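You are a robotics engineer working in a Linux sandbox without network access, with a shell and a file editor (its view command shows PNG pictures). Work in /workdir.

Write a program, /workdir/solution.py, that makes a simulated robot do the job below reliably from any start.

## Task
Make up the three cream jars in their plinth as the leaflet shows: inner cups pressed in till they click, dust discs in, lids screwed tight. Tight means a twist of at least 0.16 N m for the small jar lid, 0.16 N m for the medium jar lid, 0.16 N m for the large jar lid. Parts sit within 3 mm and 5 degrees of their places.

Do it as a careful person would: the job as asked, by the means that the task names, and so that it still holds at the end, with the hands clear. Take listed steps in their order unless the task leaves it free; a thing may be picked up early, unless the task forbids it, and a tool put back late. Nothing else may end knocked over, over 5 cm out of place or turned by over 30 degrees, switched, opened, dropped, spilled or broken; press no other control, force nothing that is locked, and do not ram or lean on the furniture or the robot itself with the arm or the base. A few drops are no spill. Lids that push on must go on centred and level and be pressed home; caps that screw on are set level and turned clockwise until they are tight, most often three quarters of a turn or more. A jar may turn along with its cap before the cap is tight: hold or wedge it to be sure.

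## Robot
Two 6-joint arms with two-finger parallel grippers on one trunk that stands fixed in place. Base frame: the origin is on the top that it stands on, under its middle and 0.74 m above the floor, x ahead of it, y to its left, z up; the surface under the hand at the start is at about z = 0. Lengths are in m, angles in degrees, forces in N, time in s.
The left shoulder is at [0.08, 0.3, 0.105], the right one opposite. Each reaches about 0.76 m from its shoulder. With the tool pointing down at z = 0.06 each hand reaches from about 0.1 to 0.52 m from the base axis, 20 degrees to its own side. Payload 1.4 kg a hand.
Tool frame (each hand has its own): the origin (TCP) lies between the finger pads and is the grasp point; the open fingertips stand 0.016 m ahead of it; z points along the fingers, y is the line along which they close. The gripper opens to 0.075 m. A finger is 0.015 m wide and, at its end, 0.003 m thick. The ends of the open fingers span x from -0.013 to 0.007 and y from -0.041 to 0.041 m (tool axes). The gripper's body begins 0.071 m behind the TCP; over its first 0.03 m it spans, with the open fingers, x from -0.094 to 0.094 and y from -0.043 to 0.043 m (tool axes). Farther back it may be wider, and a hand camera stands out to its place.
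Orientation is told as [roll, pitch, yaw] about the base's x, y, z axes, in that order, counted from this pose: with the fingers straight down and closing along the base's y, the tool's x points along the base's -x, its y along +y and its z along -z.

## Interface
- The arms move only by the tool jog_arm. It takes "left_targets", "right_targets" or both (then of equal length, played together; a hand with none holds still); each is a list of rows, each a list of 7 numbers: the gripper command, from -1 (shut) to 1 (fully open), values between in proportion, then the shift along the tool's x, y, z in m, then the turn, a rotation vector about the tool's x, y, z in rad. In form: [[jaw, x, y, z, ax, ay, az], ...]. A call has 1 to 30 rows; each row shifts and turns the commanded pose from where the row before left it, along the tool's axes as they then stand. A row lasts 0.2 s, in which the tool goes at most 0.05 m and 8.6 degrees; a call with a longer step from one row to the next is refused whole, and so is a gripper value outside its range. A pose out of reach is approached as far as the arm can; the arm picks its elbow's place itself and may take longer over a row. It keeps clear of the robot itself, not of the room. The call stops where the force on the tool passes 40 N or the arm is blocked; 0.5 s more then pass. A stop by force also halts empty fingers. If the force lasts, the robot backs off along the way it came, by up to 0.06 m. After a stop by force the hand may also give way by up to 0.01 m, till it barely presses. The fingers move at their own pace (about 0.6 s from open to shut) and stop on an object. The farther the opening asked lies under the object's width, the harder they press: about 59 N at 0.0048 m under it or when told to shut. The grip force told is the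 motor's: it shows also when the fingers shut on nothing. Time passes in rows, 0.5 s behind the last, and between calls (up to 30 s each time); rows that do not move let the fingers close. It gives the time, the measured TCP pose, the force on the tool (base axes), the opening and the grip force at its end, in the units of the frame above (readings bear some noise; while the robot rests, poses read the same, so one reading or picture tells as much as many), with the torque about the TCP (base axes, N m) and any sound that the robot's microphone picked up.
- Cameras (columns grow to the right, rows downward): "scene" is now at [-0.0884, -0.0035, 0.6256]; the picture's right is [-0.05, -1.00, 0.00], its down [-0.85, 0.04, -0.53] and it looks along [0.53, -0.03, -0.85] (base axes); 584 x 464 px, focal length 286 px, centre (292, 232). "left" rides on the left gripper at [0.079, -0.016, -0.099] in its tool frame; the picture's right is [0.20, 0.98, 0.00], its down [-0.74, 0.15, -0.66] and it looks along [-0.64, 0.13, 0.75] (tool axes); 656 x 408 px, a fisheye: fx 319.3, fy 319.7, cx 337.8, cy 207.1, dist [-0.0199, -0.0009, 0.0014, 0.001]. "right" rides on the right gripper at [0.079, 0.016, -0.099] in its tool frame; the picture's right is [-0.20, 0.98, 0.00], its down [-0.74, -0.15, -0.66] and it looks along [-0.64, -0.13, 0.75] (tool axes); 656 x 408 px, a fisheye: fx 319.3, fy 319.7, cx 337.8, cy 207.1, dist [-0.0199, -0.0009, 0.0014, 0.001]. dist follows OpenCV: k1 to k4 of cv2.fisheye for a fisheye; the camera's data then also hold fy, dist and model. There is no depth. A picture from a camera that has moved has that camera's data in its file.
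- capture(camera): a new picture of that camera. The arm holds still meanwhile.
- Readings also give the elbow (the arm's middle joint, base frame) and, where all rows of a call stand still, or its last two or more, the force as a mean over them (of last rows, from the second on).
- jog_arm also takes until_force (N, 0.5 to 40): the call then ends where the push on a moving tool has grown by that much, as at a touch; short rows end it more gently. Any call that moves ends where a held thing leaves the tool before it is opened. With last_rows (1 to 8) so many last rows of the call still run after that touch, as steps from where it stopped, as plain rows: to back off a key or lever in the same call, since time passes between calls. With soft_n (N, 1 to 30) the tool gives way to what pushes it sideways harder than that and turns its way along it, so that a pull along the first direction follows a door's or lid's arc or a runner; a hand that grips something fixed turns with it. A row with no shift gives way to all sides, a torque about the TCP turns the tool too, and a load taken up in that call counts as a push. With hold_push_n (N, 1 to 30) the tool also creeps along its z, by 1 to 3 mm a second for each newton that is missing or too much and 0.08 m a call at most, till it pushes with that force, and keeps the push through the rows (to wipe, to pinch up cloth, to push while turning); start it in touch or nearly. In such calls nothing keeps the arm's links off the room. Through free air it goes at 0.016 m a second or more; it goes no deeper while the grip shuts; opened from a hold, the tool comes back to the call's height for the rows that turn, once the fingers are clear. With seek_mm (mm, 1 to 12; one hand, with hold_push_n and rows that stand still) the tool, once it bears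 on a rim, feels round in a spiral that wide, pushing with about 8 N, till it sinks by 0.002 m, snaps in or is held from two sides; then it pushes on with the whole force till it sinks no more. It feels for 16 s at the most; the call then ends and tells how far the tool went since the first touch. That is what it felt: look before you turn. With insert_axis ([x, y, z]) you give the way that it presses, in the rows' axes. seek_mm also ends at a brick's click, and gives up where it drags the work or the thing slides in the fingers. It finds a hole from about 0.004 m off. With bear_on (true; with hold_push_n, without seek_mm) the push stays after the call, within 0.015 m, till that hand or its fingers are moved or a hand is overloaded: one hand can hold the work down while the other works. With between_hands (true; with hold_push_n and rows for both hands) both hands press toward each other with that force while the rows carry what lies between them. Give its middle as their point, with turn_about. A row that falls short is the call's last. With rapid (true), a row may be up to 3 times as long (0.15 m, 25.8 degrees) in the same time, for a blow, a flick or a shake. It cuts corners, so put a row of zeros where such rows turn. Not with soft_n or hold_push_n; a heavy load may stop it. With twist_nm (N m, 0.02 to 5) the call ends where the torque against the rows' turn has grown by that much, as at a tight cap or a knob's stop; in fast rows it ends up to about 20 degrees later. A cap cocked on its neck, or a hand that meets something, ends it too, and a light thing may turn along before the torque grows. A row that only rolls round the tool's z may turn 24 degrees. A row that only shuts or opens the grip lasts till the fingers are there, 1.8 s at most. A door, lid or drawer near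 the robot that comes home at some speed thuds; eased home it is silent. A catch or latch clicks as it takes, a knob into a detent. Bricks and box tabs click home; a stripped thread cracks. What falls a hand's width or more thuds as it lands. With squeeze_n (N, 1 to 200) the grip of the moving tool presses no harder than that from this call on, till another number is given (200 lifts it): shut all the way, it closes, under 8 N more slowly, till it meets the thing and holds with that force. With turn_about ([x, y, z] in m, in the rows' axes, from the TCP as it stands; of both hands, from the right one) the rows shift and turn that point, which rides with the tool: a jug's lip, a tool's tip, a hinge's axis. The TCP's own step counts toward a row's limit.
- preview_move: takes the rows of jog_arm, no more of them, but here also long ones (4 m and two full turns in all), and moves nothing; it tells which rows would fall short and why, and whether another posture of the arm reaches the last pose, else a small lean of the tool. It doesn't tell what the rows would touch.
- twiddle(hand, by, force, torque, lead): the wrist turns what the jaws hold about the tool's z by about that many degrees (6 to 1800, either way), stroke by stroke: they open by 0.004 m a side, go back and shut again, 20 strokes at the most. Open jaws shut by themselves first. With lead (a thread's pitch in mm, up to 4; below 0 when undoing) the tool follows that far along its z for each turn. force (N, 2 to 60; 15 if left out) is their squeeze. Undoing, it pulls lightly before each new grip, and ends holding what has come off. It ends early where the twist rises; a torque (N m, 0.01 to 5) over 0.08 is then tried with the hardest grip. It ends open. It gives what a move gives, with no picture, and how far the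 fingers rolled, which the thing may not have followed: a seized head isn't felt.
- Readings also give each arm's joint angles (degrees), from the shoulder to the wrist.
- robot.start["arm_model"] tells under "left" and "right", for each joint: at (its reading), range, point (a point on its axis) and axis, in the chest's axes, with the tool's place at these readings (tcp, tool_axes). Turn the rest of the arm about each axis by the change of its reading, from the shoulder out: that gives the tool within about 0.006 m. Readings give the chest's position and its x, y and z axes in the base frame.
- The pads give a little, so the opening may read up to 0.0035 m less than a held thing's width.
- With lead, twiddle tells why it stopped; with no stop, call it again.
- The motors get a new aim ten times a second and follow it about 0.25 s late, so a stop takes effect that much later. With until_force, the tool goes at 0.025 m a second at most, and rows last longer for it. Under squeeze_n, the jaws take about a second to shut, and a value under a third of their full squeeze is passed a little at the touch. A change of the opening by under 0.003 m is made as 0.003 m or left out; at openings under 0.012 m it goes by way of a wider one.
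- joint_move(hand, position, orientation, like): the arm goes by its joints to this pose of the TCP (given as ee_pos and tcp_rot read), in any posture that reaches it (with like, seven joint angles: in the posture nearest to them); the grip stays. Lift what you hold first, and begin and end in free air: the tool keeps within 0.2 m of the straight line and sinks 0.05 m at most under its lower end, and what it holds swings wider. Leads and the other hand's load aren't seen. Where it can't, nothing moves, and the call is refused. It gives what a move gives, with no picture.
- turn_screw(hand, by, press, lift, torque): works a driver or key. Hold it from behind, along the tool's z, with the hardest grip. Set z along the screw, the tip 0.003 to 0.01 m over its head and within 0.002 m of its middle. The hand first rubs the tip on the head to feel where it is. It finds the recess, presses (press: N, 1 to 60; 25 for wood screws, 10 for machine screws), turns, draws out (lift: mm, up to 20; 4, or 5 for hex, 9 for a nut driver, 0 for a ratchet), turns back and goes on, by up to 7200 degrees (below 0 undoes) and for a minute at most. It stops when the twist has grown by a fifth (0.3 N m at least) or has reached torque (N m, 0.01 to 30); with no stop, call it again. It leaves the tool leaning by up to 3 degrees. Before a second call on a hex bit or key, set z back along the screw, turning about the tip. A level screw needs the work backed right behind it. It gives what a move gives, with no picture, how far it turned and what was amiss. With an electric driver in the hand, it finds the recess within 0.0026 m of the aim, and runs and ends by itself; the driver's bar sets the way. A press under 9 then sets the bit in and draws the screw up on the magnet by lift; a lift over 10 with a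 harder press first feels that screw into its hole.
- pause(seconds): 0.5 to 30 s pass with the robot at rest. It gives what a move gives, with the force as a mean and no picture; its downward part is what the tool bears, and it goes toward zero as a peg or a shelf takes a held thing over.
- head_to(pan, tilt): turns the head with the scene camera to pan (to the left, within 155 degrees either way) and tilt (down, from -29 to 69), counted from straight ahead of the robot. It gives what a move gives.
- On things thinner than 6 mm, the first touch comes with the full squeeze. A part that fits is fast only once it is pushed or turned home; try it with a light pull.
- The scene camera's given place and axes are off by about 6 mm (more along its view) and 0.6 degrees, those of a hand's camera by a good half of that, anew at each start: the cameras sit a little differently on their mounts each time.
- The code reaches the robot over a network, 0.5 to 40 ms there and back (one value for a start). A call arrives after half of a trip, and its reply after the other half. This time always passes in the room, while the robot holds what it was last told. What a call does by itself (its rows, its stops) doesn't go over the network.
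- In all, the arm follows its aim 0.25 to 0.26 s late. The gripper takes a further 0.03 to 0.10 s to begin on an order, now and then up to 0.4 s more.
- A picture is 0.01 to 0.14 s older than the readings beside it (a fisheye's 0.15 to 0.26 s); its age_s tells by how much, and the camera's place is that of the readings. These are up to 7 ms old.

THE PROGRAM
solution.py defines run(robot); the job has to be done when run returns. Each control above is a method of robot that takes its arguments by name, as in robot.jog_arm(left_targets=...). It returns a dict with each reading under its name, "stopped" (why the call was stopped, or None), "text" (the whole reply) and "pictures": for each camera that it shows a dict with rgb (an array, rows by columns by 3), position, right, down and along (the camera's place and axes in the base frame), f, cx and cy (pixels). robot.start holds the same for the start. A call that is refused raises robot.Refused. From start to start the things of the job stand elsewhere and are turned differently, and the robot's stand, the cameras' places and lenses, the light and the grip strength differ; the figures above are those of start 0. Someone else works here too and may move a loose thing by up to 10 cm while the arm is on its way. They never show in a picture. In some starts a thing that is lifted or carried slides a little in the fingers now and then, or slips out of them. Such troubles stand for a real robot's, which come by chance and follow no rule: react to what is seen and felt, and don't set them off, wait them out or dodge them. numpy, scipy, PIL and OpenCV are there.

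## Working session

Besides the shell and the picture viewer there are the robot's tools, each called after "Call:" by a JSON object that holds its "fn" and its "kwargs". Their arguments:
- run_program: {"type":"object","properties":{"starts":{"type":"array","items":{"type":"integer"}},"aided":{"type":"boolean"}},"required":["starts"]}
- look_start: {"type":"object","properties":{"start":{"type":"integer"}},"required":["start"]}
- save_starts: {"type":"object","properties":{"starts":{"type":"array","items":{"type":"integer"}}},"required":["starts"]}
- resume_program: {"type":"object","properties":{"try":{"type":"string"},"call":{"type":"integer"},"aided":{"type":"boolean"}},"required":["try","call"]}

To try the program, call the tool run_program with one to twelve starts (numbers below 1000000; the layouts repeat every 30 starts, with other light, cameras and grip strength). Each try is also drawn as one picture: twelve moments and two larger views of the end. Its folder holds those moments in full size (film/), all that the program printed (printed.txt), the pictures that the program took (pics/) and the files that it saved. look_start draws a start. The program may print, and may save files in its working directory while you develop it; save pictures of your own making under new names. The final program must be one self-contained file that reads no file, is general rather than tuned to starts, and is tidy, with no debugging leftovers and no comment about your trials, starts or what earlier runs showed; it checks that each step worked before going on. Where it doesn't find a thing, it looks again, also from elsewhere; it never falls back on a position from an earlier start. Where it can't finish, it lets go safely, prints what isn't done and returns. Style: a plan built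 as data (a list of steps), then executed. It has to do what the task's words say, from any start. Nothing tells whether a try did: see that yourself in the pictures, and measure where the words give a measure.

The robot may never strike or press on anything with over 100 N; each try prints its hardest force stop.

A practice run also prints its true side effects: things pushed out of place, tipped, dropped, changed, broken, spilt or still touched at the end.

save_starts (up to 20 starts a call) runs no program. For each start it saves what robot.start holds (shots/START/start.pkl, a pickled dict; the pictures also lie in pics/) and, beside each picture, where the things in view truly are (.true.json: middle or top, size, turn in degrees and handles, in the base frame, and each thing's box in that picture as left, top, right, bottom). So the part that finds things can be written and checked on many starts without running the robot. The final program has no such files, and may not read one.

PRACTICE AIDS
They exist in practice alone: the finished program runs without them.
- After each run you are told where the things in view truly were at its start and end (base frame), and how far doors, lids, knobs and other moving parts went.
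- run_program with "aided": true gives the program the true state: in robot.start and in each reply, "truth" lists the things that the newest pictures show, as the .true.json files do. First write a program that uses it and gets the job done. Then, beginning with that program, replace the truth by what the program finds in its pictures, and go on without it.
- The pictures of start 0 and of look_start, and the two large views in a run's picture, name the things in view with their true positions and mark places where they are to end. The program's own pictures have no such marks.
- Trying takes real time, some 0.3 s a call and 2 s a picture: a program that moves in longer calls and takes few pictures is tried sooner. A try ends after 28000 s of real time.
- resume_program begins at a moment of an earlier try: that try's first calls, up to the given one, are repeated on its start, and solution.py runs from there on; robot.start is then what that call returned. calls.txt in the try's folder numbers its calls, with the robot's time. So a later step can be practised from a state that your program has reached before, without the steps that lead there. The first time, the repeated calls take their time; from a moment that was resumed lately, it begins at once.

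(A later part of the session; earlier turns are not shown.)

```bash
cd /workdir; cat src/i_cell.py
```

```text
from h_grasps import *
# ---------------------------------------------------------------- finding, taking and putting down

MOST_SWEEPS = 2


class Cell:
    """The robot at its bench. One arm works at a time, while the other is parked."""

    def __init__(self, robot):
        self.robot, self.bench = robot, Bench()
        self.troubles = (Trouble, robot.Refused, np.linalg.LinAlgError)
        self.arms = [Arm(robot, side) for side in ("left", "right")]
        self.decoys, self.shunned = [], []      # places that held nothing, grasps that failed
        self.misses = 0                         # close looks in a row that did not show the part

    def go(self, arm, goal):
        for other in self.arms:
            if other is not arm:
                park(other, self.bench)
        travel(arm, self.bench, goal)

    def scene(self):
        for arm in self.arms:
            park(arm, self.bench)
        data = self.robot.capture(camera="scene")["pictures"]["scene"]
        return Picture(data, camera_pose(data))

    def overview(self):
        """Looks in a picture of the whole bench for the parts that no hand camera has placed."""
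        bench, picture = self.bench, self.scene()
        sought = [part for part in bench.loose() if not part.sure]
        for part in sought:
            part.pose = None
        patches = [(colour, point) for colour, point in blobs(picture, bench) if not bench.on_plinth(point, -0.004)
                   and not any(arm.masks(picture.camera[:3, 3], point) for arm in self.arms)
                   and all(np.linalg.norm(point[:2] - decoy[:2]) > 0.02 for decoy in self.decoys)]
        seek(picture, bench, sought, patches, recognise, 8, GLIMPSED)

    def check_plinth(self):
        """Looks whether the plinth has been moved."""
        picture, plinth = self.scene(), self.bench.plinth
        if picture.fit(PLINTH, plinth, near(plinth, 0.004, DEG), self.bench.placed()).support < 0.3:
            found = find_plinth(picture)
            if found is not None:
                self.bench.move_plinth(found)

    def go_open(self, arm, goal):
        self.go(arm, goal)
        if arm.jaw < OPEN:
            arm.spread(OPEN)

    def sees(self, arm, part):
        return part in survey(snap(arm, self.bench), self.bench, self.bench.loose(), part)

    def confirm(self, arm, part, goal):
        """Looks at a part from a pose. A place where the hand camera does not get to see it is given up."""
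        spot = part.middle
        try:
            self.go_open(arm, goal)
            self.sees(arm, part)
        finally:
            if not part.sure:
                self.decoys.append(spot)
                part.pose = None
        return part.sure

    def nearest(self, point):
        return min(self.arms, key=lambda arm: np.linalg.norm(point - arm.base))

    def nearest_hand(self, point):
        return min(self.arms, key=lambda arm: np.linalg.norm(point - arm.tool[:3, 3]))

    def look_over(self, spot):
        """Brings the nearer hand camera to bear on a place; gives the arm, or None where it can't."""
        arm = self.nearest(spot)
        goal = lookout(arm, spot) if self.bench.on_table(spot) else None
        if goal is None or self.bench.clearance(carry(goal, hand_and_load(arm))) < TRAVEL_GAP:
            return None
        self.go_open(arm, goal)
        return arm

    def look_for(self, part, spots):
        for spot in spots:
            arm = self.look_over(spot)
            if arm and self.sees(arm, part):
                return

    def sweep(self, part):
        """Looks for a part all over the bench with the hand cameras."""
        spots = [carry(self.bench.plinth, (-0.02, y, 0)) for y in (0.08, -0.08)]
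        for arm in self.arms:
            spots += [arm.base + radius * heading(-arm.sign * turn * DEG) for radius, turns in
                      ((0.36, (-35, -5, 25, 55, 75)), (0.17, (85, 45, 0, -45))) for turn in turns]
        part.sweeps += 1
        self.look_for(part, spots if part.sweeps <= MOST_SWEEPS else [])
        if part.pose is None:
            self.decoys.clear()
            raise Trouble("it is nowhere to be seen")

    def seaters(self, part):
        """The arms that can put a part in its place, the best first."""
        grip, seat = inverse(hold_pose(part, 0.0)), self.bench.seat(part)[:3, 3]
        options = [(seating(arm, self.bench, part, grip), arm) for arm in self.arms]
        costs = {arm: option[0] + 20 * np.linalg.norm(seat - arm.base) for option, arm in options if option}
        if not costs:
            raise Trouble("its place is out of reach")
        return [arm for arm in sorted(costs, key=costs.get) if costs[arm] < min(costs.values()) + 1.5]

    def choose(self, part, seaters, favourite=None, present=None):
        """The best grasp by either arm, or None. The arm that is present has the benefit of the doubt."""
        for least in (0.003, -0.001):
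            options = [best_grasp(arm, self.bench, part, part.pose, self.shunned, least,
                                  JOINT_MARGIN * (1 if arm is present else 2)) for arm in self.arms]
            options = [(cost + 4 * (grasp.arm not in seaters or not grasp.direct)
                        - 2 * (grasp.arm is present) - 8 * (grasp.arm is favourite), grasp)
                       for cost, grasp in filter(None, options)]
            if options:
                return min(options, key=lambda option: option[0])[1]
        return None

    def choose_here(self, part, seaters, favourite, arm):
        """The same with a hand over the part: its fingers are set, and the robot has agreed to its grasp."""
        while (grasp := self.choose(part, seaters, favourite, arm)) and grasp.arm is arm:
            if abs(arm.jaw - grasp.opening) > 0.001:
                arm.spread(grasp.opening)
            if arm.allows(part.pose @ grasp.hold):
                break
            self.shunned.append(Shun(arm, part.pose @ grasp.hold, 10 * DEG))
        return grasp

    def approach(self, part, seaters, favourite=None):
        """Brings a hand just over a part that it has seen from there; gives the grasp, or None if there is none."""
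        if part.pose is None and part.trace is not None:
            self.look_for(part, [part.trace])
        part.trace = None
        for attempt in range(6):
            if part.pose is None and attempt < 4:
                self.overview()
            if part.pose is None:
                self.sweep(part)
            spot, grasp = part.middle, self.choose(part, seaters, favourite)
            arm = grasp.arm if grasp else self.nearest(spot)
            if not self.confirm(arm, part, lookout(arm, spot, grasp and yaw_of(part.pose @ grasp.hold))):
                continue
            grasp = self.choose_here(part, seaters, favourite, arm)
            if grasp is None:
                return None
            if grasp.arm is not arm:
                favourite = grasp.arm
            elif np.linalg.norm(part.middle - spot) < 0.04 and self.poise(part, grasp):
                return grasp
        raise Trouble("it is never where it was seen")

    def poise(self, part, grasp):
        """Looks at a part from close over its grasp; tells whether it is still there."""
        arm, tool, before = grasp.arm, part.pose @ grasp.hold, part.pose
        self.go(arm, nearly(arm, backed(tool, depth(part, grasp.hold) + 0.02), tool[:3, 3]))
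        picture = snap(arm, self.bench)
        fit = follow_up(picture, self.bench, part, [part.pose], 0.006)
        if (fit.support < FOUND[part.kind] - 0.06 or fit.count < 30
                or np.linalg.norm(fit.pose[:3, 3] - before[:3, 3]) > 0.012):
            self.misses += 1
            if self.misses % 2 == 0:
                self.shunned.append(Shun(arm, tool))
            part.pose, part.sure = None, False
            survey(picture, self.bench, self.bench.loose(), part)
            return False
        spin = 0.0 if part.period else rotvec(before[:3, :3].T @ fit.pose[:3, :3])[2]
        part.pose, self.misses = fit.pose @ pose(rot(-UP * spin)), 0
        return True

    def take(self, part, grasp):
        """Shuts the poised hand on a part and lifts it."""
        arm, tool, bite = grasp.arm, part.pose @ grasp.hold, UP * (TIP - BITE)
        clear = depth(part, grasp.hold) + 0.005
        self.shunned.append(Shun(arm, tool))
        above = just_clear(arm, part, grasp.hold, tool)
        if above is None:
            raise Trouble("it is out of reach")
        arm.glide(above, 0.5)
        arm.settle(above, 0.0012, bite, 0.003, tries=4)
        if not arm.feel_to(tool, bite, 10):
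            withdraw(arm, clear)
            raise Trouble("the fingers met something on the way down")
        arm.settle(tool, 0.0012, bite, 0.001, tries=5)
        arm.shut(part.squeeze)
        if not grasp.span - 0.0075 < arm.opening < grasp.span + 0.004 or arm.opening < 0.0012:
            arm.spread(grasp.opening)
            withdraw(arm, clear)
            raise Trouble("the fingers did not shut on it")
        self.shunned.pop()
        self.decoys.clear()
        arm.held, arm.grip, arm.span, part.pose, part.sure = part, inverse(grasp.settled), grasp.span, None, False
        lifted = arm.leaned(shifted(arm.tool, UP * 0.04))
        arm.draw(shifted(arm.tool, UP * 0.04) if lifted is None else lifted)

    def see_hold(self, arm):
        """Takes a picture and finds the held part in it; gives the picture and whether it was found."""
        arm.check_hold()
        picture = snap(arm, self.bench)
        arm.check_hold()
        return picture, study_grip(arm, picture)

    def release(self, arm, slack=0.012):
        part, clear = arm.held, depth(arm.held, inverse(arm.grip)) + 0.004
        part.pose, arm.held = arm.tool @ arm.grip, None
        arm.spread(arm.span + slack)
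        arm.still(2)
        withdraw(arm, clear)

    def spot_for(self, arm, taker):
        """The tool's pose that puts the held part on a free place where the taker can get it."""
        for avoided in ([shun.tool[:3, 3] for shun in self.shunned], []):
            tool = setting_down(arm, self.bench, taker, free_spots(self.bench, arm.held, arm, taker, avoided))
            if tool is not None:
                return tool
        raise Trouble("there is no free place to put it down")

    def set_down(self, arm, taker):
        part, tool = arm.held, self.spot_for(arm, taker)
        self.go(arm, nearly(arm, shifted(tool, UP * 0.07), carry(tool, arm.grip[:3, 3])))
        picture, _ = self.see_hold(arm)
        survey(picture, self.bench, [other for other in self.bench.loose() if other.pose is not None])
        tool = self.spot_for(arm, taker)
        self.go(arm, arm.leaned(shifted(tool, UP * 0.02)))
        arm.check_hold()
        arm.glide(shifted(tool, UP * 0.004), 0.3)
        gaps = [np.inf, np.inf]
        while True:
            gaps.append(self.bench.headroom(carry(arm.tool @ arm.grip, part.shape.corners)))
            if gaps[-1] < 0.001 or gaps[-1] > gaps[-3] - 0.0015:
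                break
            arm.glide(tool, 0.3, until_force=8)
        if gaps[-1] > 0.008:
            self.shunned.append(Shun(None, tool))
            raise Trouble("it does not come down on the bench")
        self.release(arm, 0.016)
        part.pose, part.sure = come_to_rest(self.bench, part, part.pose), tilt(part.pose) < 30 * DEG

    def make_room(self, part):
        """Moves away the loose part that stands closest to one that no hand can get at."""
        self.shunned.clear()
        apart = {other: np.linalg.norm(other.middle - part.middle) for other in self.bench.loose()
                 if other is not part and other.pose is not None}
        other = min(apart, key=apart.get, default=None)
        grasp = self.approach(other, self.arms) if other and apart[other] < 0.08 else None
        if grasp is None:
            raise Trouble("no hand can get at it")
        self.shunned.append(Shun(None, other.pose))
        self.take(other, grasp)
        self.see_hold(grasp.arm)
        self.set_down(grasp.arm, grasp.arm)

    def fetch(self, part):
        """Gets a part square into a hand that can put it in its place, and gives that arm."""
        seaters, handed_to = self.seaters(part), None
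        for _ in range(6):
            grasp = self.approach(part, seaters, handed_to)
            if grasp is None:
                self.make_room(part)
                continue
            arm = grasp.arm
            self.take(part, grasp)
            _, seen = self.see_hold(arm)
            if seen and arm in seaters and grasp.span == part.width and angle(arm.grip[:3, 2], -UP) < 7 * DEG:
                return arm
            handed_to = None if arm in seaters else seaters[0]
            self.set_down(arm, handed_to or arm)
        raise Trouble("it would not sit square in the hand")

    def let_go(self):
        """Leaves both hands empty, open and clear of the work."""
        for arm, _ in itertools.product(self.arms, range(3)):
            with contextlib.suppress(*self.troubles):
                if arm.held is not None:
                    arm.check_hold()
                    self.set_down(arm, arm)
        for arm in self.arms:
            with contextlib.suppress(*self.troubles):
                if arm.tool[2, 3] < TRAVEL_HEIGHT - 0.03:
                    withdraw(arm, 0.02, 0.01)
```

```bash
cd /workdir; cat src/j_steps.py
```

```text
from i_cell import *
# ---------------------------------------------------------------- the steps

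PRESSES = (12, 18, 24, 28, 30, 30, 30, 30, 30)     # N, asked in turn of a press on a cup
# Where a part is aimed, one try after another, from the middle of its seat (m, in the tool's axes).
ASIDES = [offset * heading(turn * DEG) for offset, turns in
          ((0, (0, 0)), (0.0014, (90, 270, 0, 180)), (0.0024, (45, 225, 135, 315))) for turn in turns]
SEATED = {"jar": 0.45, "cup": 0.55, "disc": 0.45, "lid": 0.36}      # the support that bears a seated part out
SCREW_PUSH = 10                                    # N
TWIST = 0.26                                       # N m over the thread's own friction
THREAD_PITCH = 0.003


def find_bench(cell):
    """Finds the plinth, and the parts roughly."""
    bench, data = cell.bench, cell.robot.start["pictures"]["scene"]
    plinth = find_plinth(Picture(data, camera_pose(data)))
    for pan, pitch in ((0, 58), (0, 66), (20, 55), (-20, 55)):
        if plinth is None:
            cell.robot.head_to(pan=pan, tilt=pitch)
            plinth = find_plinth(cell.scene())
    if plinth is None:
        raise Trouble("the plinth is nowhere to be seen")
    bench.lay_out(plinth)
    find_leaflet(cell.scene(), bench)
    cell.overview()


def calibrate(cell, arm):
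    """Learns where an arm's fingers and camera truly are."""
    fingers = arm.chain.finger_views or study_fingers(arm, cell.robot.start["pictures"][arm.side])
    for goal in calibration_poses(arm, cell.bench):
        if arm.leaned(goal) is not None:
            cell.go(arm, arm.leaned(goal))
            if not fingers:
                arm.take(cell.robot.pause(seconds=0.5))
                fingers = study_fingers(arm, cell.robot.capture(camera=arm.side)["pictures"][arm.side])
            snap(arm, cell.bench)
    if not fingers or len(arm.chain.views) < CALIBRATION_VIEWS / 2:
        raise Trouble("the hand camera does not make out the fingers and the plinth")


def sight_jar(picture, bench, jar):
    """Finds where a jar stands in its pocket."""
    prior = near(bench.seat(jar), (0.001, 0.001, 0.0003), (0.3 * DEG, 0.3 * DEG, 2 * DEG))
    fit = picture.find(jar.shape, [bench.seat(jar)], 0.003, lambda _: prior, bench.things([jar]))
    if fit.support > 0.45 and fit.count > 20:
        jar.pose = fit.pose


def over_seat(cell, arm, yaw, rise, aside=(0, 0, 0)):
    """The tool's pose that holds its part so high over the seat, or None."""
    tool = shifted(tool_at_seat(cell.bench, arm.held, arm.grip, yaw, rise), aside)
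    return arm.leaned(tool, carry(tool, arm.grip[:3, 3]))


def line_up(cell, arm, yaw):
    """Brings the held part a little over its entry, by what the hand camera shows of both."""
    bench, part = cell.bench, arm.held
    entry = ENTRY[part.kind](part)
    cell.go(arm, over_seat(cell, arm, yaw, entry + 0.022))
    for attempt in range(4):
        picture, seen = cell.see_hold(arm)
        if part.kind != "jar":
            sight_jar(picture, bench, bench.stack(part)[0])
        goal = over_seat(cell, arm, yaw, entry + 0.008)
        if not seen or goal is None or angle(arm.grip[:3, 2], -UP) > 10 * DEG:
            raise Trouble("it has slid askew in the fingers")
        shift, turn = arm.miss(goal, arm.grip[:3, 3])
        if attempt and np.hypot(*shift[:2]) < 0.0015 and turn < 1.5 * DEG:
            return
        arm.glide(goal, 0.3)
        arm.settle(goal, 0.001, arm.grip[:3, 3], 0.002, tries=5)


def height_over_seat(bench, part, place):
    return place[2, 3] - bench.seat(part)[2, 3]


def lower(cell, arm, yaw, aside):
    """Lets the held part down in short steps, steering at each, then with a light push; tells whether it went in."""
    part = arm.held
    entry, heights = ENTRY[part.kind](part), [height_over_seat(cell.bench, part, arm.tool @ arm.grip)]
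    slack = {"jar": 0.004, "cup": part.height - 0.016, "disc": 0.003, "lid": 0.0065}[part.kind]
    while heights[-1] > entry - 0.0055 and len(heights) < 24:
        stalled = len(heights) > 5 and heights[-6] < min(entry + 0.0045, heights[-1] + 0.001)
        goal = over_seat(cell, arm, yaw, heights[-1] - 0.0015, aside)
        if stalled or goal is None or arm.glide(goal)["stopped"]:
            break
        heights.append(height_over_seat(cell.bench, part, arm.tool @ arm.grip))
    if heights[-1] < entry - 0.002 or part.kind == "cup":
        arm.still(int(max(0, heights[-1]) / 0.002) + 3, hold_push_n=4, insert_axis=list(-arm.grip[:3, 2]))
    arm.check_hold()
    return height_over_seat(cell.bench, part, arm.tool @ arm.grip) < slack


def sight_seated(cell, arm, part):
    """Looks at a part on its seat; gives how high over it and how tilted it is, or None."""
    bench, picture = cell.bench, snap(arm, cell.bench)
    seat = bench.seat(part)
    spins = [0.0]
    if part.kind == "disc":
        spins = np.arange(0, 180, 15) * DEG if part.pose is None else [bearing(seat[:3, :3].T @ part.pose[:3, 0])]
    guesses = [seat @ pose(rot(UP * spin), UP * rise) for spin in spins for rise in (0, 0.004)]
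    fit = picture.find(part.shape, guesses, 0.004, lambda guess: near(guess, (0.002, 0.002, 0.004), 3 * DEG),
                       bench.things([part]))
    if (fit.support < SEATED[part.kind] or np.linalg.norm(fit.pose[:2, 3] - seat[:2, 3]) > 0.005
            or shows_through(picture, bench, part, fit.pose)):
        return None
    part.pose = fit.pose
    return height_over_seat(bench, part, fit.pose), tilt(fit.pose)


def sits_right(cell, arm, part):
    """Looks whether a part is on its seat."""
    seen = sight_seated(cell, arm, part)
    most = {"jar": 0.003, "cup": 0.016, "disc": 0.0035, "lid": 0.008}[part.kind]
    return seen is not None and seen[0] < most and seen[1] < 6 * DEG


def put_in(cell, part):
    """Fetches a part and sets it on its seat, unless it has fallen there."""
    seat = cell.bench.seat(part)[:3, 3]
    arm = part.trace is not None and np.linalg.norm(part.trace[:2] - seat[:2]) < 0.03 and cell.look_over(seat)
    if not arm or not sits_right(cell, arm, part):
        arm = cell.fetch(part)
        insert(cell, arm)
        if not sits_right(cell, arm, part) and part.kind != "cup":
            raise Trouble("it does not sit right")
    part.home, part.trace = True, None
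    if part.kind == "jar":
        part.pose = cell.bench.seat(part)


def insert(cell, arm):
    """Sets the held part on its seat and lets it go. A lid is started on its thread."""
    part, snaps = arm.held, arm.snaps
    for aside in ASIDES:
        option = seating(arm, cell.bench, part, arm.grip)
        if option is None:
            raise Trouble("its place is out of reach")
        line_up(cell, arm, option[1])
        if lower(cell, arm, option[1], arm.tool[:3, :3] @ aside):
            break
        arm.draw(backed(arm.tool, 0.015))
    else:
        raise Trouble("it does not go in")
    if part.kind == "lid":
        stroke(cell, arm, part)
        arm.ease()
    cell.release(arm)
    part.trace, part.clicked = part.middle, arm.snaps > snaps
    arm.spread(OPEN)


def worker_for(cell, part, height):
    """The arm that best works upright over a part's jar, and the yaws at which it can."""
    jar = cell.bench.stack(part)[0]
    options = [(arm, roll_range(arm, jar.pose[:3, 3], height)) for arm in cell.arms]
    arm, yaws = max(options, key=lambda option: len(option[1]) + 8 * (option[0] is cell.nearest_hand(jar.middle)))
    if len(yaws) < 6:
        raise Trouble("its place is out of reach")
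    return arm, yaws


def press_home(cell, cup):
    """Presses on a cup's flange with the fingertips, harder and harder, till it clicks."""
    bench, jar = cell.bench, cell.bench.stack(cup)[0]
    top = bench.seat(cup)[2, 3] + cup.height
    arm, yaws = worker_for(cell, cup, top + TIP + 0.008)
    yaw = min(yaws[2:-2], key=lambda other: abs(wrap(other - yaw_of(arm.tool)))
              + sum(4 * max(0, 70 * DEG - abs(wrap(other - old, np.pi))) for old in cup.presses))
    cup.presses.append(yaw)
    snaps = arm.snaps
    cell.go(arm, arm.leaned(over(jar.pose[:3, 3], yaw, cup.pose[2, 3] + cup.height + TIP + 0.02)))
    sight_jar(snap(arm, bench), bench, jar)
    arm.spread(2 * cup.half - 0.0175)
    goal = over(jar.pose[:3, 3], yaw, cup.pose[2, 3] + cup.height + TIP + 0.004)
    arm.glide(goal, 0.4)
    arm.settle(goal, 0.0007, UP * TIP)
    arm.still(4, hold_push_n=6)
    for push in PRESSES[:2] if cup.clicked else PRESSES:
        arm.still(3, hold_push_n=push)
        if arm.snaps > snaps:
            break
    arm.ease()
    cup.clicked |= arm.snaps > snaps
    withdraw(arm, 0.012, 0.012)
    arm.spread(OPEN)
    sight_seated(cell, arm, cup)
    if not cup.clicked:
        raise Trouble("it has not clicked home")


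def stroke(cell, arm, lid, step=5 * DEG, most=np.inf):
    """Turns the held lid clockwise as far as the wrist goes; gives the turn and whether the twist rose."""
    axis, start = cell.bench.stack(lid)[0].pose[:3, 3], arm.tool
    centred = shifted(start, (axis - carry(start, arm.grip[:3, 3])) * (1, 1, 0))
    reads = []
    for turn in np.arange(step, min(most, 230 * DEG), step):
        joints = arm.joints_for(turned(centred, rot(-UP * turn), axis))
        if arm.chain.room(joints) < JOINT_MARGIN:
            break
        reads.append(arm.chain.read(joints))
    before = arm.joints[5]
    stopped = bool(reads) and arm.follow(reads, hold_push_n=SCREW_PUSH, twist_nm=TWIST)["stopped"]
    return before - arm.joints[5], bool(stopped) and "torque" in stopped


def regrip(cell, arm, lid, yaw):
    """Rolls the open hand to a yaw round the lid and shuts it there."""
    axis, height = cell.bench.stack(lid)[0].pose[:3, 3], lid.pose[2, 3] + lid.tips + TIP
    here = over(axis, yaw_of(arm.tool), height)
    arm.glide(here, 0.4)
    turn = wrap(yaw - arm.azimuth(axis)) - wrap(yaw_of(here) - arm.azimuth(axis))
    stages = np.linspace(0, turn, 2 + int(abs(turn) / (7.5 * DEG)))[1:]
    marks = [turned(here, rot(UP * stage), axis) for stage in stages]
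    arm.follow([arm.chain.read(arm.joints_for(mark)) for mark in marks])
    arm.settle(marks[-1], 0.0008, UP * TIP, tries=6)
    arm.shut(lid.squeeze)
    if abs(arm.opening - lid.width) > 0.005:
        raise Trouble("the fingers did not shut on it")
    arm.grip = inverse(hold_pose(lid, 0.0))


def screw_tight(cell, lid):
    """Turns a lid stroke by stroke, pressing it down, till the twist rises with the lid on its seat."""
    bench, jar = cell.bench, cell.bench.stack(lid)[0]
    arm, yaws = worker_for(cell, lid, lid.pose[2, 3] + lid.tips + TIP + 0.002)
    yaw = min(yaws, key=lambda other: abs(wrap(other - yaw_of(arm.tool))))
    cell.go(arm, arm.leaned(over(jar.pose[:3, 3], yaw, lid.pose[2, 3] + lid.height + TIP + 0.016)))
    sight_jar(snap(arm, bench), bench, jar)
    arm.spread(lid.width + 0.016)
    tight, total = False, 0.0
    try:
        arm.glide(over(jar.pose[:3, 3], yaw, lid.pose[2, 3] + lid.tips + TIP), 0.4)
        for _ in range(20):
            regrip(cell, arm, lid, yaws[0])
            turn, stopped = stroke(cell, arm, lid)
            for _ in range(6):
                if stopped and not tight:
                    more, stopped = stroke(cell, arm, lid, 2 * DEG)
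                    turn, tight = turn + more, stopped and more < 20 * DEG
            arm.ease()
            arm.spread(lid.width + 0.016)
            total += turn
            sunk = min(THREAD_PITCH * turn / (2 * np.pi), height_over_seat(bench, lid, lid.pose))
            lid.pose = shifted(lid.pose, -UP * max(0, sunk))
            if tight or total > 1000 * DEG:
                break
    finally:
        arm.spread(lid.width + 0.016)
        withdraw(arm, lid.height - lid.tips + 0.004)
    arm.spread(OPEN)
    seen = sight_seated(cell, arm, lid)
    if not tight or seen is None or seen[0] > 0.0028 or seen[1] > 5 * DEG:
        raise Trouble("it is not tight on its seat")


def clear_hands(cell):
    for arm in cell.arms:
        park(arm, cell.bench)


# ---------------------------------------------------------------- the plan

ATTEMPTS = 5
# Large parts go in first, so that none can fall into a wider jar; lids go on where fewest stand beside.
LEAFLET_STEPS = [("jar", (2, 1, 0), [("put in the {}", put_in)]),
                 ("cup", (2, 1, 0), [("put in the {}", put_in), ("press the {} home", press_home)]),
                 ("disc", (2, 1, 0), [("put in the {}", put_in)]),
                 ("lid", (0, 1, 2), [("put on the {}", put_in), ("screw the {} tight", screw_tight)])]


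@dataclass
class Step:
    name: str
    action: object
    arguments: tuple = ()
    needs: tuple = ()        # names of the steps that must be done first


def make_plan(cell):
    """The steps in order. Each comes again at the end of its stage and of the job, in case it is still open."""
    plan = [Step("find the plinth", find_bench)]
    plan += [Step(f"calibrate the {arm.side} arm", calibrate, (arm,), (plan[0].name,)) for arm in cell.arms]
    last, stages = dict.fromkeys(range(len(SIZES)), tuple(step.name for step in plan)), []
    for kind, sizes, actions in LEAFLET_STEPS:
        stage = []
        for size, (words, action) in itertools.product(sizes, actions):
            part = cell.bench.parts[kind, size]
            stage.append(Step(words.format(part.name), action, (part,), last[size]))
            last[size] = (stage[-1].name,)
        plan += 2 * stage
        stages += stage
    return plan + stages + [Step("take the hands clear", clear_hands)]


def carry_out(cell, step):
    """Tries a step until it has worked; tells whether it has."""
    for attempt in range(ATTEMPTS):
        try:
            if attempt > 1 and step.needs:
                cell.check_plinth()
            step.action(cell, *step.arguments)
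            return True
        except cell.troubles as trouble:
            print(f"{step.name}: {trouble}")
            cell.let_go()
    return False


def run(robot):
    cell, done = Cell(robot), set()
    plan = make_plan(cell)
    for step in plan:
        if step.name not in done and done.issuperset(step.needs) and carry_out(cell, step):
            done.add(step.name)
    left = dict.fromkeys(step.name for step in plan if step.name not in done)
    print("Not done: " + "; ".join(left) if left else "All three jars are made up.")
```

```bash
cd /workdir; cat src/h_grasps.py src/g_moves.py
```

```text
from g_moves import *
# ---------------------------------------------------------------- choosing grasps and places

MOST_TILT = 41 * DEG         # of the tool
# How far over its seat a part begins to enter.
ENTRY = {"jar": lambda part: POCKET_DEPTH, "cup": lambda part: part.height - 0.0015,
         "disc": lambda part: 0.0062, "lid": lambda part: 0.01}


@dataclass
class Grasp:
    arm: Arm
    hold: np.ndarray         # the tool's pose in the part's frame
    settled: np.ndarray      # the same once the fingers have squared the part up
    span: float              # the part's width between the fingers
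    opening: float
    direct: bool             # whether the part can go to its seat like this


def hold_pose(part, yaw, pitch=0.0, roll=0.0, by_rim=False):
    height = (0.0025 if by_rim else part.tips) + BITE
    if abs(pitch) > 110 * DEG:
        height = 0.004 if by_rim else 0.01
    elif part.kind == "disc":
        height += 0.004 * abs(np.sin(pitch)) + 0.005 * abs(np.sin(roll))
    R = rot(UP * yaw) @ TOOL_DOWN @ rot(Y_AXIS * pitch) @ rot(X_AXIS * roll)
    return backed(pose(R, UP * height), TIP - BITE)


def depth(part, hold):
    """How far the tool must draw back for its tips to be clear of the part."""
    return TIP - carry(inverse(hold), part.shape.corners)[:, 2].min()


def just_clear(arm, part, hold, tool):
    """The tool's pose with its tips just clear of the part that it is to take, or None."""
    clear = depth(part, hold) + 0.005
    return arm.leaned(backed(tool, clear), carry(tool, UP * (TIP - clear)), 18 * DEG, 3 * DEG)


def free_room(bench, tool, opening, but, backs=(0.0, 0.015)):
    """The least gap to other things as the hand comes down on a pose."""
    points = [carry(backed(tool, back), hand_points(round(opening, 3))) for back in backs]
    return min(bench.headroom(points[0]) + 0.004, *(bench.clearance(there, but) for there in points))


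def holds(part):
    """Ways to take a part as (yaw, pitch, roll, by its rim), in groups from the best to the worst.

    A disc is taken by its tab, unless that is out of reach or the disc lies on it."""
    round_yaws, pitches = np.arange(0, 359, 15), (0, 8, 16, 24, 32)
    if part.kind == "disc":
        styles = [((0, 180), pitch, roll, False) for pitch in pitches for roll in (0, 8, 16)]
        styles += [(round_yaws, pitch, 0, True) for pitch in (0, 12, 24)]
        styles += [((90, 270), pitch, roll, True) for pitch in (116, 120, 124, 155) for roll in (0, 8, 16)]
    else:
        yaws, rolls = ((0, 90, 180, 270), (0, 8, 16)) if part.kind == "jar" else (round_yaws, (0,))
        styles = [(yaws, pitch, roll, False)
                  for pitch in (*pitches, 40, 52, 58, 70, 90, 142, 148, 160, 180) for roll in rolls]
    for yaws, pitch, roll, by_rim in sorted(styles, key=lambda style: style[1] + 1.5 * style[2] + 26 * style[3]):
        yield [(yaw * DEG, p * DEG, r * DEG, by_rim) for yaw in yaws for p in {pitch, -pitch} for r in {roll, -roll}]


@dataclass
class Shun:
    """A grasp not to try again, nor those within some turn of it. With no arm, just a place to avoid."""
    arm: Arm
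    tool: np.ndarray
    turn: float = 20 * DEG

    def covers(self, arm, tool):
        step = pose_step(inverse(self.tool) @ tool)
        return arm is self.arm and np.linalg.norm(step[:3]) < 0.03 and np.linalg.norm(step[3:]) < self.turn


def best_grasp(arm, bench, part, place, shunned=(), least=0.003, margin=2 * JOINT_MARGIN):
    """The best way for an arm to take a part that lies at a place, with its cost, or None."""
    found = []
    for rank, group in enumerate(holds(part)):
        for yaw, pitch, roll, by_rim in group:
            hold = hold_pose(part, yaw, pitch, roll, by_rim)
            tool, span = place @ hold, 2 * part.half - 0.01 if by_rim else part.width
            slant = angle(tool[:3, 2], -UP)
            if slant > MOST_TILT or any(shun.covers(arm, tool) for shun in shunned):
                continue
            joints = arm.joints_for(tool)
            if (arm.chain.room(joints, span + 0.012) < margin
                    or not arm.reaches(backed(tool, min(0.02, depth(part, hold))), margin / 2)
                    or just_clear(arm, part, hold, tool) is None):
                continue
            for slack in (0.018, 0.012):
                opening = min(OPEN, span + slack)
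                room, spare = free_room(bench, tool, opening, [part]), arm.chain.room(joints, opening)
                if room > least:
                    cost = (rank + 400 * max(0, 0.009 - room) + 0.4 * abs(joints[5]) + 60 * (0.018 - slack)
                            + 0.3 * abs(joints[5] - arm.joints[5]) + 12 * max(0, 7 * DEG - spare) + slant)
                    settled = hold_pose(part, yaw, pitch, 0.0, by_rim)
                    found.append((cost, Grasp(arm, hold, settled, span, opening, pitch == 0 and not by_rim)))
                if room > 0.009:
                    break
        if found and min(cost for cost, _ in found) < rank + 2:
            break
    return min(found, key=lambda entry: entry[0], default=None)


def tool_at_seat(bench, part, grip, yaw, rise=0.0):
    return bench.seat(part) @ pose(rot(UP * yaw), UP * rise) @ inverse(grip)


def seating(arm, bench, part, grip):
    """The best turn at which an arm brings a part to its seat, with its cost, or None."""
    found = []
    for yaw in np.arange(0, 359, 90 if part.kind == "jar" else 10) * DEG:
        seated, entering = (tool_at_seat(bench, part, grip, yaw, rise) for rise in (0, ENTRY[part.kind](part) + 0.003))
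        if not arm.reaches(seated):
            continue
        able = arm.leaned(entering, carry(entering, grip[:3, 3]), 6 * DEG)
        room = free_room(bench, seated, part.width + 0.01, bench.stack(part), (0.0,))
        if able is not None and room > 0.001:
            joints = arm.joints_for(able)
            roll = abs(joints[5] - 95 * DEG) if part.kind == "lid" else 0.2 * abs(joints[5])
            found.append((roll + 60 * angle(able[:3, 2], entering[:3, 2]) + 400 * max(0, 0.008 - room)
                          + 12 * max(0, 7 * DEG - arm.chain.room(joints)), yaw))
    return min(found, default=None)


def free_spots(bench, part, arm, taker, avoided):
    """Some flat places with room for a part that both arms reach, the best first.

    A pale part shows better on the board than beside it."""
    ring = np.array([1.3 * part.half * heading(turn * DEG) + UP * z
                     for turn in range(0, 360, 30) for z in (0.012, 0.025)])
    found, spots, pale = [], [], part.colour == LIGHT.argmax()
    for x, y in itertools.product(np.arange(0.08, 0.47, 0.008), np.arange(-0.36, 0.361, 0.015)):
        spot, beyond = np.array([x, y, 0.0]), bench.off_board((x, y, 0.0)).max()
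        radii = [np.linalg.norm(spot - other.base) for other in (arm, taker)]
        flat = not -0.018 < beyond < 1.3 * part.half + 0.003
        if (flat and min(radii) > 0.22 and radii[0] < 0.44 and radii[1] < 0.5 and np.hypot(x, y) > 0.12
                and all(np.linalg.norm((spot - other)[:2]) > 0.04 for other in avoided)):
            room = bench.clearance(spot + ring, [part])
            if room > 0.006:
                found.append((max(0, 0.04 - room) + 0.5 * max(0, max(radii) - 0.36) + 0.03 * abs(x - 0.22)
                              + max(0, part.half + 0.008 - abs(beyond)) + 0.015 * (pale and beyond > 0), spot))
    for _, spot in sorted(found, key=lambda entry: entry[0]):
        if len(spots) < 20 and all(np.linalg.norm(spot - other) > 0.024 for other in spots):
            spots.append(spot)
    return spots


def come_to_rest(bench, part, place):
    """The pose that a part falls to when it is let go of there."""
    lean = tilt(place)
    if lean < (95 if part.kind == "disc" else 30) * DEG:
        lean = 0.0
    elif lean < 130 * DEG:
        lean = 90 * DEG
    fall = rot(unit(np.cross(UP, place[:3, 2])) * (lean - tilt(place)))
    return landed(bench, part, fall @ place[:3, :3], carry(place, part.shape.middle))


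def laying(arm, bench, spot, slant, upright):
    """The tool's poses that put the held part down on a spot, the best first."""
    part, grip, found = arm.held, arm.grip, []
    for yaw in np.arange(0, 359, 20) * DEG:
        R = over(spot, yaw, 0)[:3, :3] @ rot(Y_AXIS * slant) @ grip[:3, :3]
        tool = landed(bench, part, swing(R[:, 2], UP) @ R if upright else R, spot) @ inverse(grip)
        joints = arm.joints_for(shifted(tool, UP * 0.02))
        spare = min(arm.chain.room(there, arm.span + 0.016) for there in (joints, arm.joints_for(tool)))
        if spare > JOINT_MARGIN:
            room = free_room(bench, tool, arm.span + 0.014, [part])
            if room > 0.004:
                found.append((400 * max(0, 0.012 - room) + 0.4 * abs(joints[5] - arm.joints[5])
                              + 6 * max(0, 10 * DEG - spare), tool))
    return [tool for _, tool in sorted(found, key=lambda entry: entry[0])]


def outlook(taker, bench, part, place):
    """How well an arm can go on with a part at a place.

    0: it can't take it; 1: it can; 2: it can take it square or right it further; 3: even if it rolls a little."""
    def gain(turn):
        _, grasp = best_grasp(taker, bench, part, turned(place, rot(UP * turn), middle)) or (None, None)
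        return 0 if grasp is None else 1 + (grasp.direct or angle(grasp.hold[:3, 2], -UP) < tilt(place) - 27 * DEG)

    middle = carry(place, part.shape.middle)
    if (plain := gain(0.0)) < 2:
        return plain
    return 2 + (tilt(place) < 30 * DEG or gain(-20 * DEG) == gain(20 * DEG) == 2)


def setting_down(arm, bench, taker, spots):
    """The tool's pose that puts the held part down as upright as can be, and with the best outlook, or None."""
    part, grip = arm.held, arm.grip
    pitch = np.arctan2(grip[0, 2], -grip[2, 2])
    best, chosen = -1, None
    for lean in np.radians((0, 10, 20, 78, 84, 90, 155) if part.kind == "disc" else (0, 10, 20, 90, 100, 110, 180)):
        slant = pitch - np.sign(pitch) * lean
        if abs(slant) > MOST_TILT or (best >= 0 and lean > 130 * DEG) or (best >= 2 and lean > 85 * DEG):
            continue
        for tool in itertools.chain.from_iterable(laying(arm, bench, spot, slant, lean == 0) for spot in spots):
            worth = outlook(taker, bench, part, come_to_rest(bench, part, tool @ grip))
            if worth > best:
                best, chosen = worth, tool
            if best == 3:
                return chosen
    return chosen


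def roll_range(arm, axis, height):
    """The longest run of yaws, in clockwise order, at which the upright tool reaches a point."""
    yaws = arm.azimuth(axis) + np.arange(120, -121, -5) * DEG
    groups = itertools.groupby(yaws, lambda yaw: arm.reaches(over(axis, yaw, height), 2 * DEG))
    return max((list(group) for able, group in groups if able), key=len, default=[])
from f_search import *
# ---------------------------------------------------------------- getting about

TRAVEL_HEIGHT = 0.13
TRAVEL_GAP = 0.012
TUCKS = ((0, 100, 70, 90), (-28, 116, 77, 90))      # the middle joints with the hand drawn in, and far in


def over(point, yaw, height):
    return pose(rot(UP * yaw) @ TOOL_DOWN, (point[0], point[1], height))


def yaw_of(tool):
    return bearing(np.cross(tool[:3, 1], UP))


def backed(tool, distance):
    return tool @ pose(p=-UP * distance)


def hand_and_load(arm):
    """Points on the hand and on what it holds, in the tool's frame."""
    points = hand_points(round(arm.opening, 3))
    return points if arm.held is None else np.vstack([points, carry(arm.grip, arm.held.shape.corners)])


def nearly(arm, goal, pivot=None, margin=JOINT_MARGIN):
    """The pose, turned no more than the arm needs to reach it, or None."""
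    azimuth = arm.azimuth(goal[:3, 3])
    easy = over(goal[:3, 3], azimuth + np.clip(wrap(yaw_of(goal) - azimuth), -80 * DEG, 80 * DEG), goal[2, 3])
    for share in (0, 0.25, 0.5, 1):
        found = arm.leaned(between(goal, easy, share), pivot, margin=margin)
        if found is not None:
            return found
    return None


def aloft(arm, goal):
    """The pose at travelling height over a goal, or None."""
    height = max(TRAVEL_HEIGHT, 0.094 + hand_and_load(arm)[:, 2].max())
    if goal[2, 3] > height - 0.002:
        return nearly(arm, goal)
    return nearly(arm, shifted(goal, UP * (height - goal[2, 3])), margin=2.5 * DEG)


def tucked(joints, tuck):
    """The posture with the hand drawn in and up."""
    return np.r_[joints[0], np.radians(tuck), joints[5]]


def clear_way(arm, bench, goal):
    """Whether a pose is near by, with nothing in the straight way to it."""
    here, points = arm.tool, hand_and_load(arm)
    step = pose_step(inverse(here) @ goal)
    if np.linalg.norm(step[:3]) > 0.12 or np.linalg.norm(step[3:]) > 45 * DEG:
        return False
    marks = [between(here, goal, share) for share in np.linspace(0, 1, 9)[1:]]
    return all(arm.reaches(mark, 0.0) and bench.clearance(carry(mark, points)) > 0.008 for mark in marks)


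def swing_route(arm, bench, first, last, wary):
    """Joint angles along the freest way between two postures, drawing the hand in if need be."""
    detours = [[]] + [[tucked(end, tuck) for end in ends]
                      for tuck in TUCKS for ends in ([first], [last], [first, last])]
    points, routes = hand_and_load(arm), []
    for by_way_of in detours[-1:] if wary else detours:
        marks = [first, *by_way_of, last]
        route = [a + (b - a) * share for a, b in zip(marks, marks[1:])
                 for share in np.linspace(0, 1, 2 + int(np.abs(b - a).max() / (7 * DEG)))[1:]]
        lacking = [DEG - arm.chain.room(joints, arm.opening) for joints in route[:-1]]
        if bench.plinth is not None:
            lacking += [10 * (TRAVEL_GAP - bench.clearance(carry(arm.chain.true(joints), points)))
                        for joints in route[:-1]]
        routes.append((np.sum(np.clip(lacking, 0, None) ** 2), route))
        if routes[-1][0] == 0:
            break
    return min(routes, key=lambda entry: entry[0])[1]


def swing_over(arm, bench, goal):
    """Goes up, and over everything to a pose at travelling height."""
    last = arm.joints_for(goal)
    for attempt in range(3):
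        if attempt == 2:
            arm.take_posture(tucked(arm.joints, TUCKS[-1]))
        above = aloft(arm, arm.tool)
        first = arm.joints if above is None else arm.joints_for(above)
        route = [first, *swing_route(arm, bench, first, last, attempt > 0)]
        if above is not None and arm.tool[2, 3] < TRAVEL_HEIGHT - 0.03:
            arm.draw(above)
        arm.trim = np.eye(4)
        if arm.follow([arm.chain.read(joints) for joints in route])["stopped"]:
            raise Trouble("the arm met something on its way")
        if np.abs(arm.joints - last).max() < 14 * DEG:
            if np.abs(arm.joints - last).max() > 2 * DEG:
                arm.glide(goal)
            return
    raise Trouble("the arm does not get there")


def travel(arm, bench, goal):
    """Goes to a pose: straight where that is free, else over everything and down."""
    if goal is None or bench.plinth is None or not clear_way(arm, bench, goal):
        above = None if goal is None else aloft(arm, goal)
        if above is None:
            raise Trouble("a place is out of reach")
        swing_over(arm, bench, above)
        if above[2, 3] < goal[2, 3] + 0.002:
            return
    if arm.glide(goal, 0.7)["stopped"]:
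        raise Trouble("the hand met something on its way")
    if np.linalg.norm(arm.miss(goal)[0]) > 0.03:
        raise Trouble("the hand does not get there")


def withdraw(arm, clear, further=0.02):
    """Draws the tool back along its axis until it is clear of a part, and then a little further."""
    for distance, go in ((clear, arm.draw), (further, arm.glide)):
        goal = arm.leaned(backed(arm.tool, distance), carry(arm.tool, UP * (TIP - distance)))
        go(backed(arm.tool, distance) if goal is None else goal)


def park(arm, bench):
    """Draws the hand in and swings it as far to its own side as there is room."""
    for out in arm.sign * np.array([62, 50, 38, 26]) * DEG:
        goal = arm.leaned(over(arm.base + 0.19 * heading(out), out, 0.15))
        if bench.plinth is not None and bench.clearance(carry(goal, hand_points(OPEN))) > 0.035:
            break
    if np.linalg.norm(arm.tool[:3, 3] - goal[:3, 3]) > 0.025:
        travel(arm, bench, goal)


def lookout(arm, point, yaw=None):
    """A pose at travelling height from which the hand camera sees a point well, or None."""
    yaws = [arm.azimuth(point)] if yaw is None else [yaw, arm.azimuth(point)]
    for yaw, drawn_in in itertools.product(yaws, (0, 0.04, 0.08, 0.12, -0.04, -0.08)):
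        spot = point - drawn_in * heading(arm.azimuth(point))
        goal = arm.leaned(over(spot, yaw, TRAVEL_HEIGHT + 0.004), np.r_[spot[:2], 0.02], 24 * DEG)
        if goal is not None:
            return goal
    return None


# ---------------------------------------------------------------- looking with a hand camera


def snap(arm, bench):
    """Takes a picture with the hand camera, placed by the plinth where that is in view."""
    arm.take(arm.robot.pause(seconds=0.5))
    picture = Picture(arm.robot.capture(camera=arm.side)["pictures"][arm.side], arm.tool @ arm.chain.mount())
    mount_picture(arm, picture)
    fit = sight_plinth(picture, bench, rough=len(arm.chain.views) < 3)
    if fit is not None:
        anchor(arm, bench, inverse(picture.camera) @ fit.pose, fit)
        mount_picture(arm, picture)
    return picture


def mount_picture(arm, picture):
    tool = arm.tool
    picture.camera, picture.blockers = tool @ arm.chain.mount(), [(hand_shape(round(arm.opening, 3)), tool)]
    if arm.held:
        picture.blockers.append((arm.held.shape, tool @ arm.grip))


def sight_plinth(picture, bench, rough):
    """Fits the plinth, together with the jars that stand in it; gives None where too little shows."""
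    jars = [part for part in bench.parts.values() if part.home and part.kind == "jar"]
    shape = Group([(PLINTH, np.eye(4))] + [(jar.shape, inverse(bench.plinth) @ bench.seat(jar)) for jar in jars])
    others = bench.placed(jars)
    if len(picture.edges(shape, bench.plinth, others)[0]) < 45:
        return None
    for reach, turns, least, count in [(0.006, [0], 0.45, 32), (0.04, np.arange(-10.5, 11, 3.5), 0.5, 55)][rough:]:
        guesses = [bench.plinth @ pose(rot(UP * turn * DEG)) for turn in turns]
        fit = picture.find(shape, guesses, reach, lambda guess: near(guess, 0.02, 0.1), others)
        if fit.support > least and fit.count > count and fit.breadth > 0.06:
            return picture.fit(shape, fit.pose, near(fit.pose, 0.02, 0.1), others, (2, 1.5))
    return None


def anchor(arm, bench, seen, fit):
    """Squares the arm's calibration with a sight of the plinth, or notes that the plinth has moved.

    Once the arm is calibrated, a sight that disagrees counts only if it is clear and at the right height."""
    chain, joints, info = arm.chain, arm.joints + arm.play, fit.info

    def amiss(slack):
        step = pose_step(inverse(bench.plinth) @ chain.true(joints) @ chain.mount() @ seen)
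        return np.linalg.solve(info + np.diag((slack * VIEW_SPREAD) ** -2), info @ step)

    step = amiss(np.array([20, 20, 2, 2, 2, 20]))
    calibrated, apart = len(chain.views) >= CALIBRATION_VIEWS - 2, max(np.hypot(*step[:2]), 0.18 * abs(step[5]))
    if calibrated and (abs(step[2]) > 0.004 or (apart > 0.004 and fit.support < 0.58)):
        return
    if calibrated and apart > 0.008:
        bench.move_plinth(bench.plinth @ step_pose(step * [1, 1, 0, 0, 0, 1]))
    elif all(np.linalg.norm(joints - old[0]) > 12 * DEG for old in chain.views):
        chain.learn_plinth(joints, seen, info, bench.plinth)
    arm.trim = bench.plinth @ inverse(step_pose(amiss(np.array([4, 4, 2, 2, 2, 4])))) @ inverse(bench.plinth)


def study_fingers(arm, data):
    """Finds where the camera sits on the hand from its picture of the empty fingers."""
    picture = Picture(data, arm.chain.told_mount)
    guesses = [pose(p=UP * z) for z in (-0.006, -0.003, 0, 0.003, 0.006)]
    fit = picture.find(hand_shape(round(arm.opening, 4)), guesses, 0.01, lambda _: near(np.eye(4), 0.004, 0.25 * DEG))
    if fit.support > 0.6:
        arm.chain.learn_fingers(inverse(picture.camera) @ fit.pose, fit.info)
    return fit.support > 0.6


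def study_grip(arm, picture):
    """Finds how the held part sits in the fingers; tells whether it could."""
    part, tool = arm.held, arm.tool
    picture.blockers, bite = picture.blockers[:1], UP * (TIP - BITE)

    def pinched(guess):
        about = near(guess, 0.003, 5 * DEG)

        def prior(place):
            grip = inverse(tool) @ place
            return np.r_[about(place), (grip[:3, 3] + grip[:3, 2] * part.tips)[1] / 0.001, grip[1, 2] / (2 * DEG)]
        return prior

    def search(reach, turns):
        guesses = [tool @ turned(arm.grip, rot(Y_AXIS * turn * DEG), bite) for turn in turns]
        return picture.find(part.shape, guesses, reach, pinched)

    fit = search(0.004, [0])
    if fit.support < 0.6:
        fit = max(fit, search(0.012, range(-40, 41, 10)), key=lambda other: other.support + 0.05 * (other is fit))
    unmoved = np.linalg.norm(pose_step(inverse(tool @ arm.grip) @ fit.pose)[:3]) < 0.0015
    if fit.support > 0.42:
        arm.grip = inverse(tool) @ fit.pose
    mount_picture(arm, picture)
    return fit.support > (0.3 if unmoved else 0.42)


def calibration_poses(arm, bench):
    """Poses that show the plinth and differ as much as they can."""
    lens, choices = Lens(arm.robot.start["pictures"][arm.side]), []
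    pockets = carry(bench.plinth, [(x, y, 0) for x, y, _ in POCKETS])
    grid = itertools.product((-25, 0, 25), (0.2, 0.28, 0.36, 0.43), range(-100, 101, 25), (0, 15))
    for turn, radius, roll, lean in grid:
        azimuth = arm.azimuth(pockets[1]) + turn * DEG
        goal = over(arm.base + radius * heading(azimuth), azimuth + roll * DEG, TRAVEL_HEIGHT + 0.005)
        goal = turned(goal, rot(np.cross(heading(azimuth), UP) * lean * DEG), goal[:3, 3])
        pixels = lens.project(carry(inverse(goal @ arm.chain.mount()), pockets))
        if (lens.covers(pixels, 35).all() and pixels[:, 1].mean() < 170 and arm.reaches(goal, 4 * DEG)
                and bench.clearance(carry(goal, hand_and_load(arm))) > 0.03):
            choices.append((arm.joints_for(goal), goal))
    chosen = sorted(choices, key=lambda choice: np.linalg.norm(choice[0] - arm.chain.home))[:1]
    weights = np.array([2, 2, 2, 2, 2, 0.7])
    while len(chosen) < min(CALIBRATION_VIEWS, len(choices)):
        chosen.append(max(choices, key=lambda c: min(np.linalg.norm(weights * (c[0] - old[0])) for old in chosen)))
    return [goal for _, goal in chosen[:1] + sorted(chosen[1:], key=lambda choice: choice[0][5])]
```

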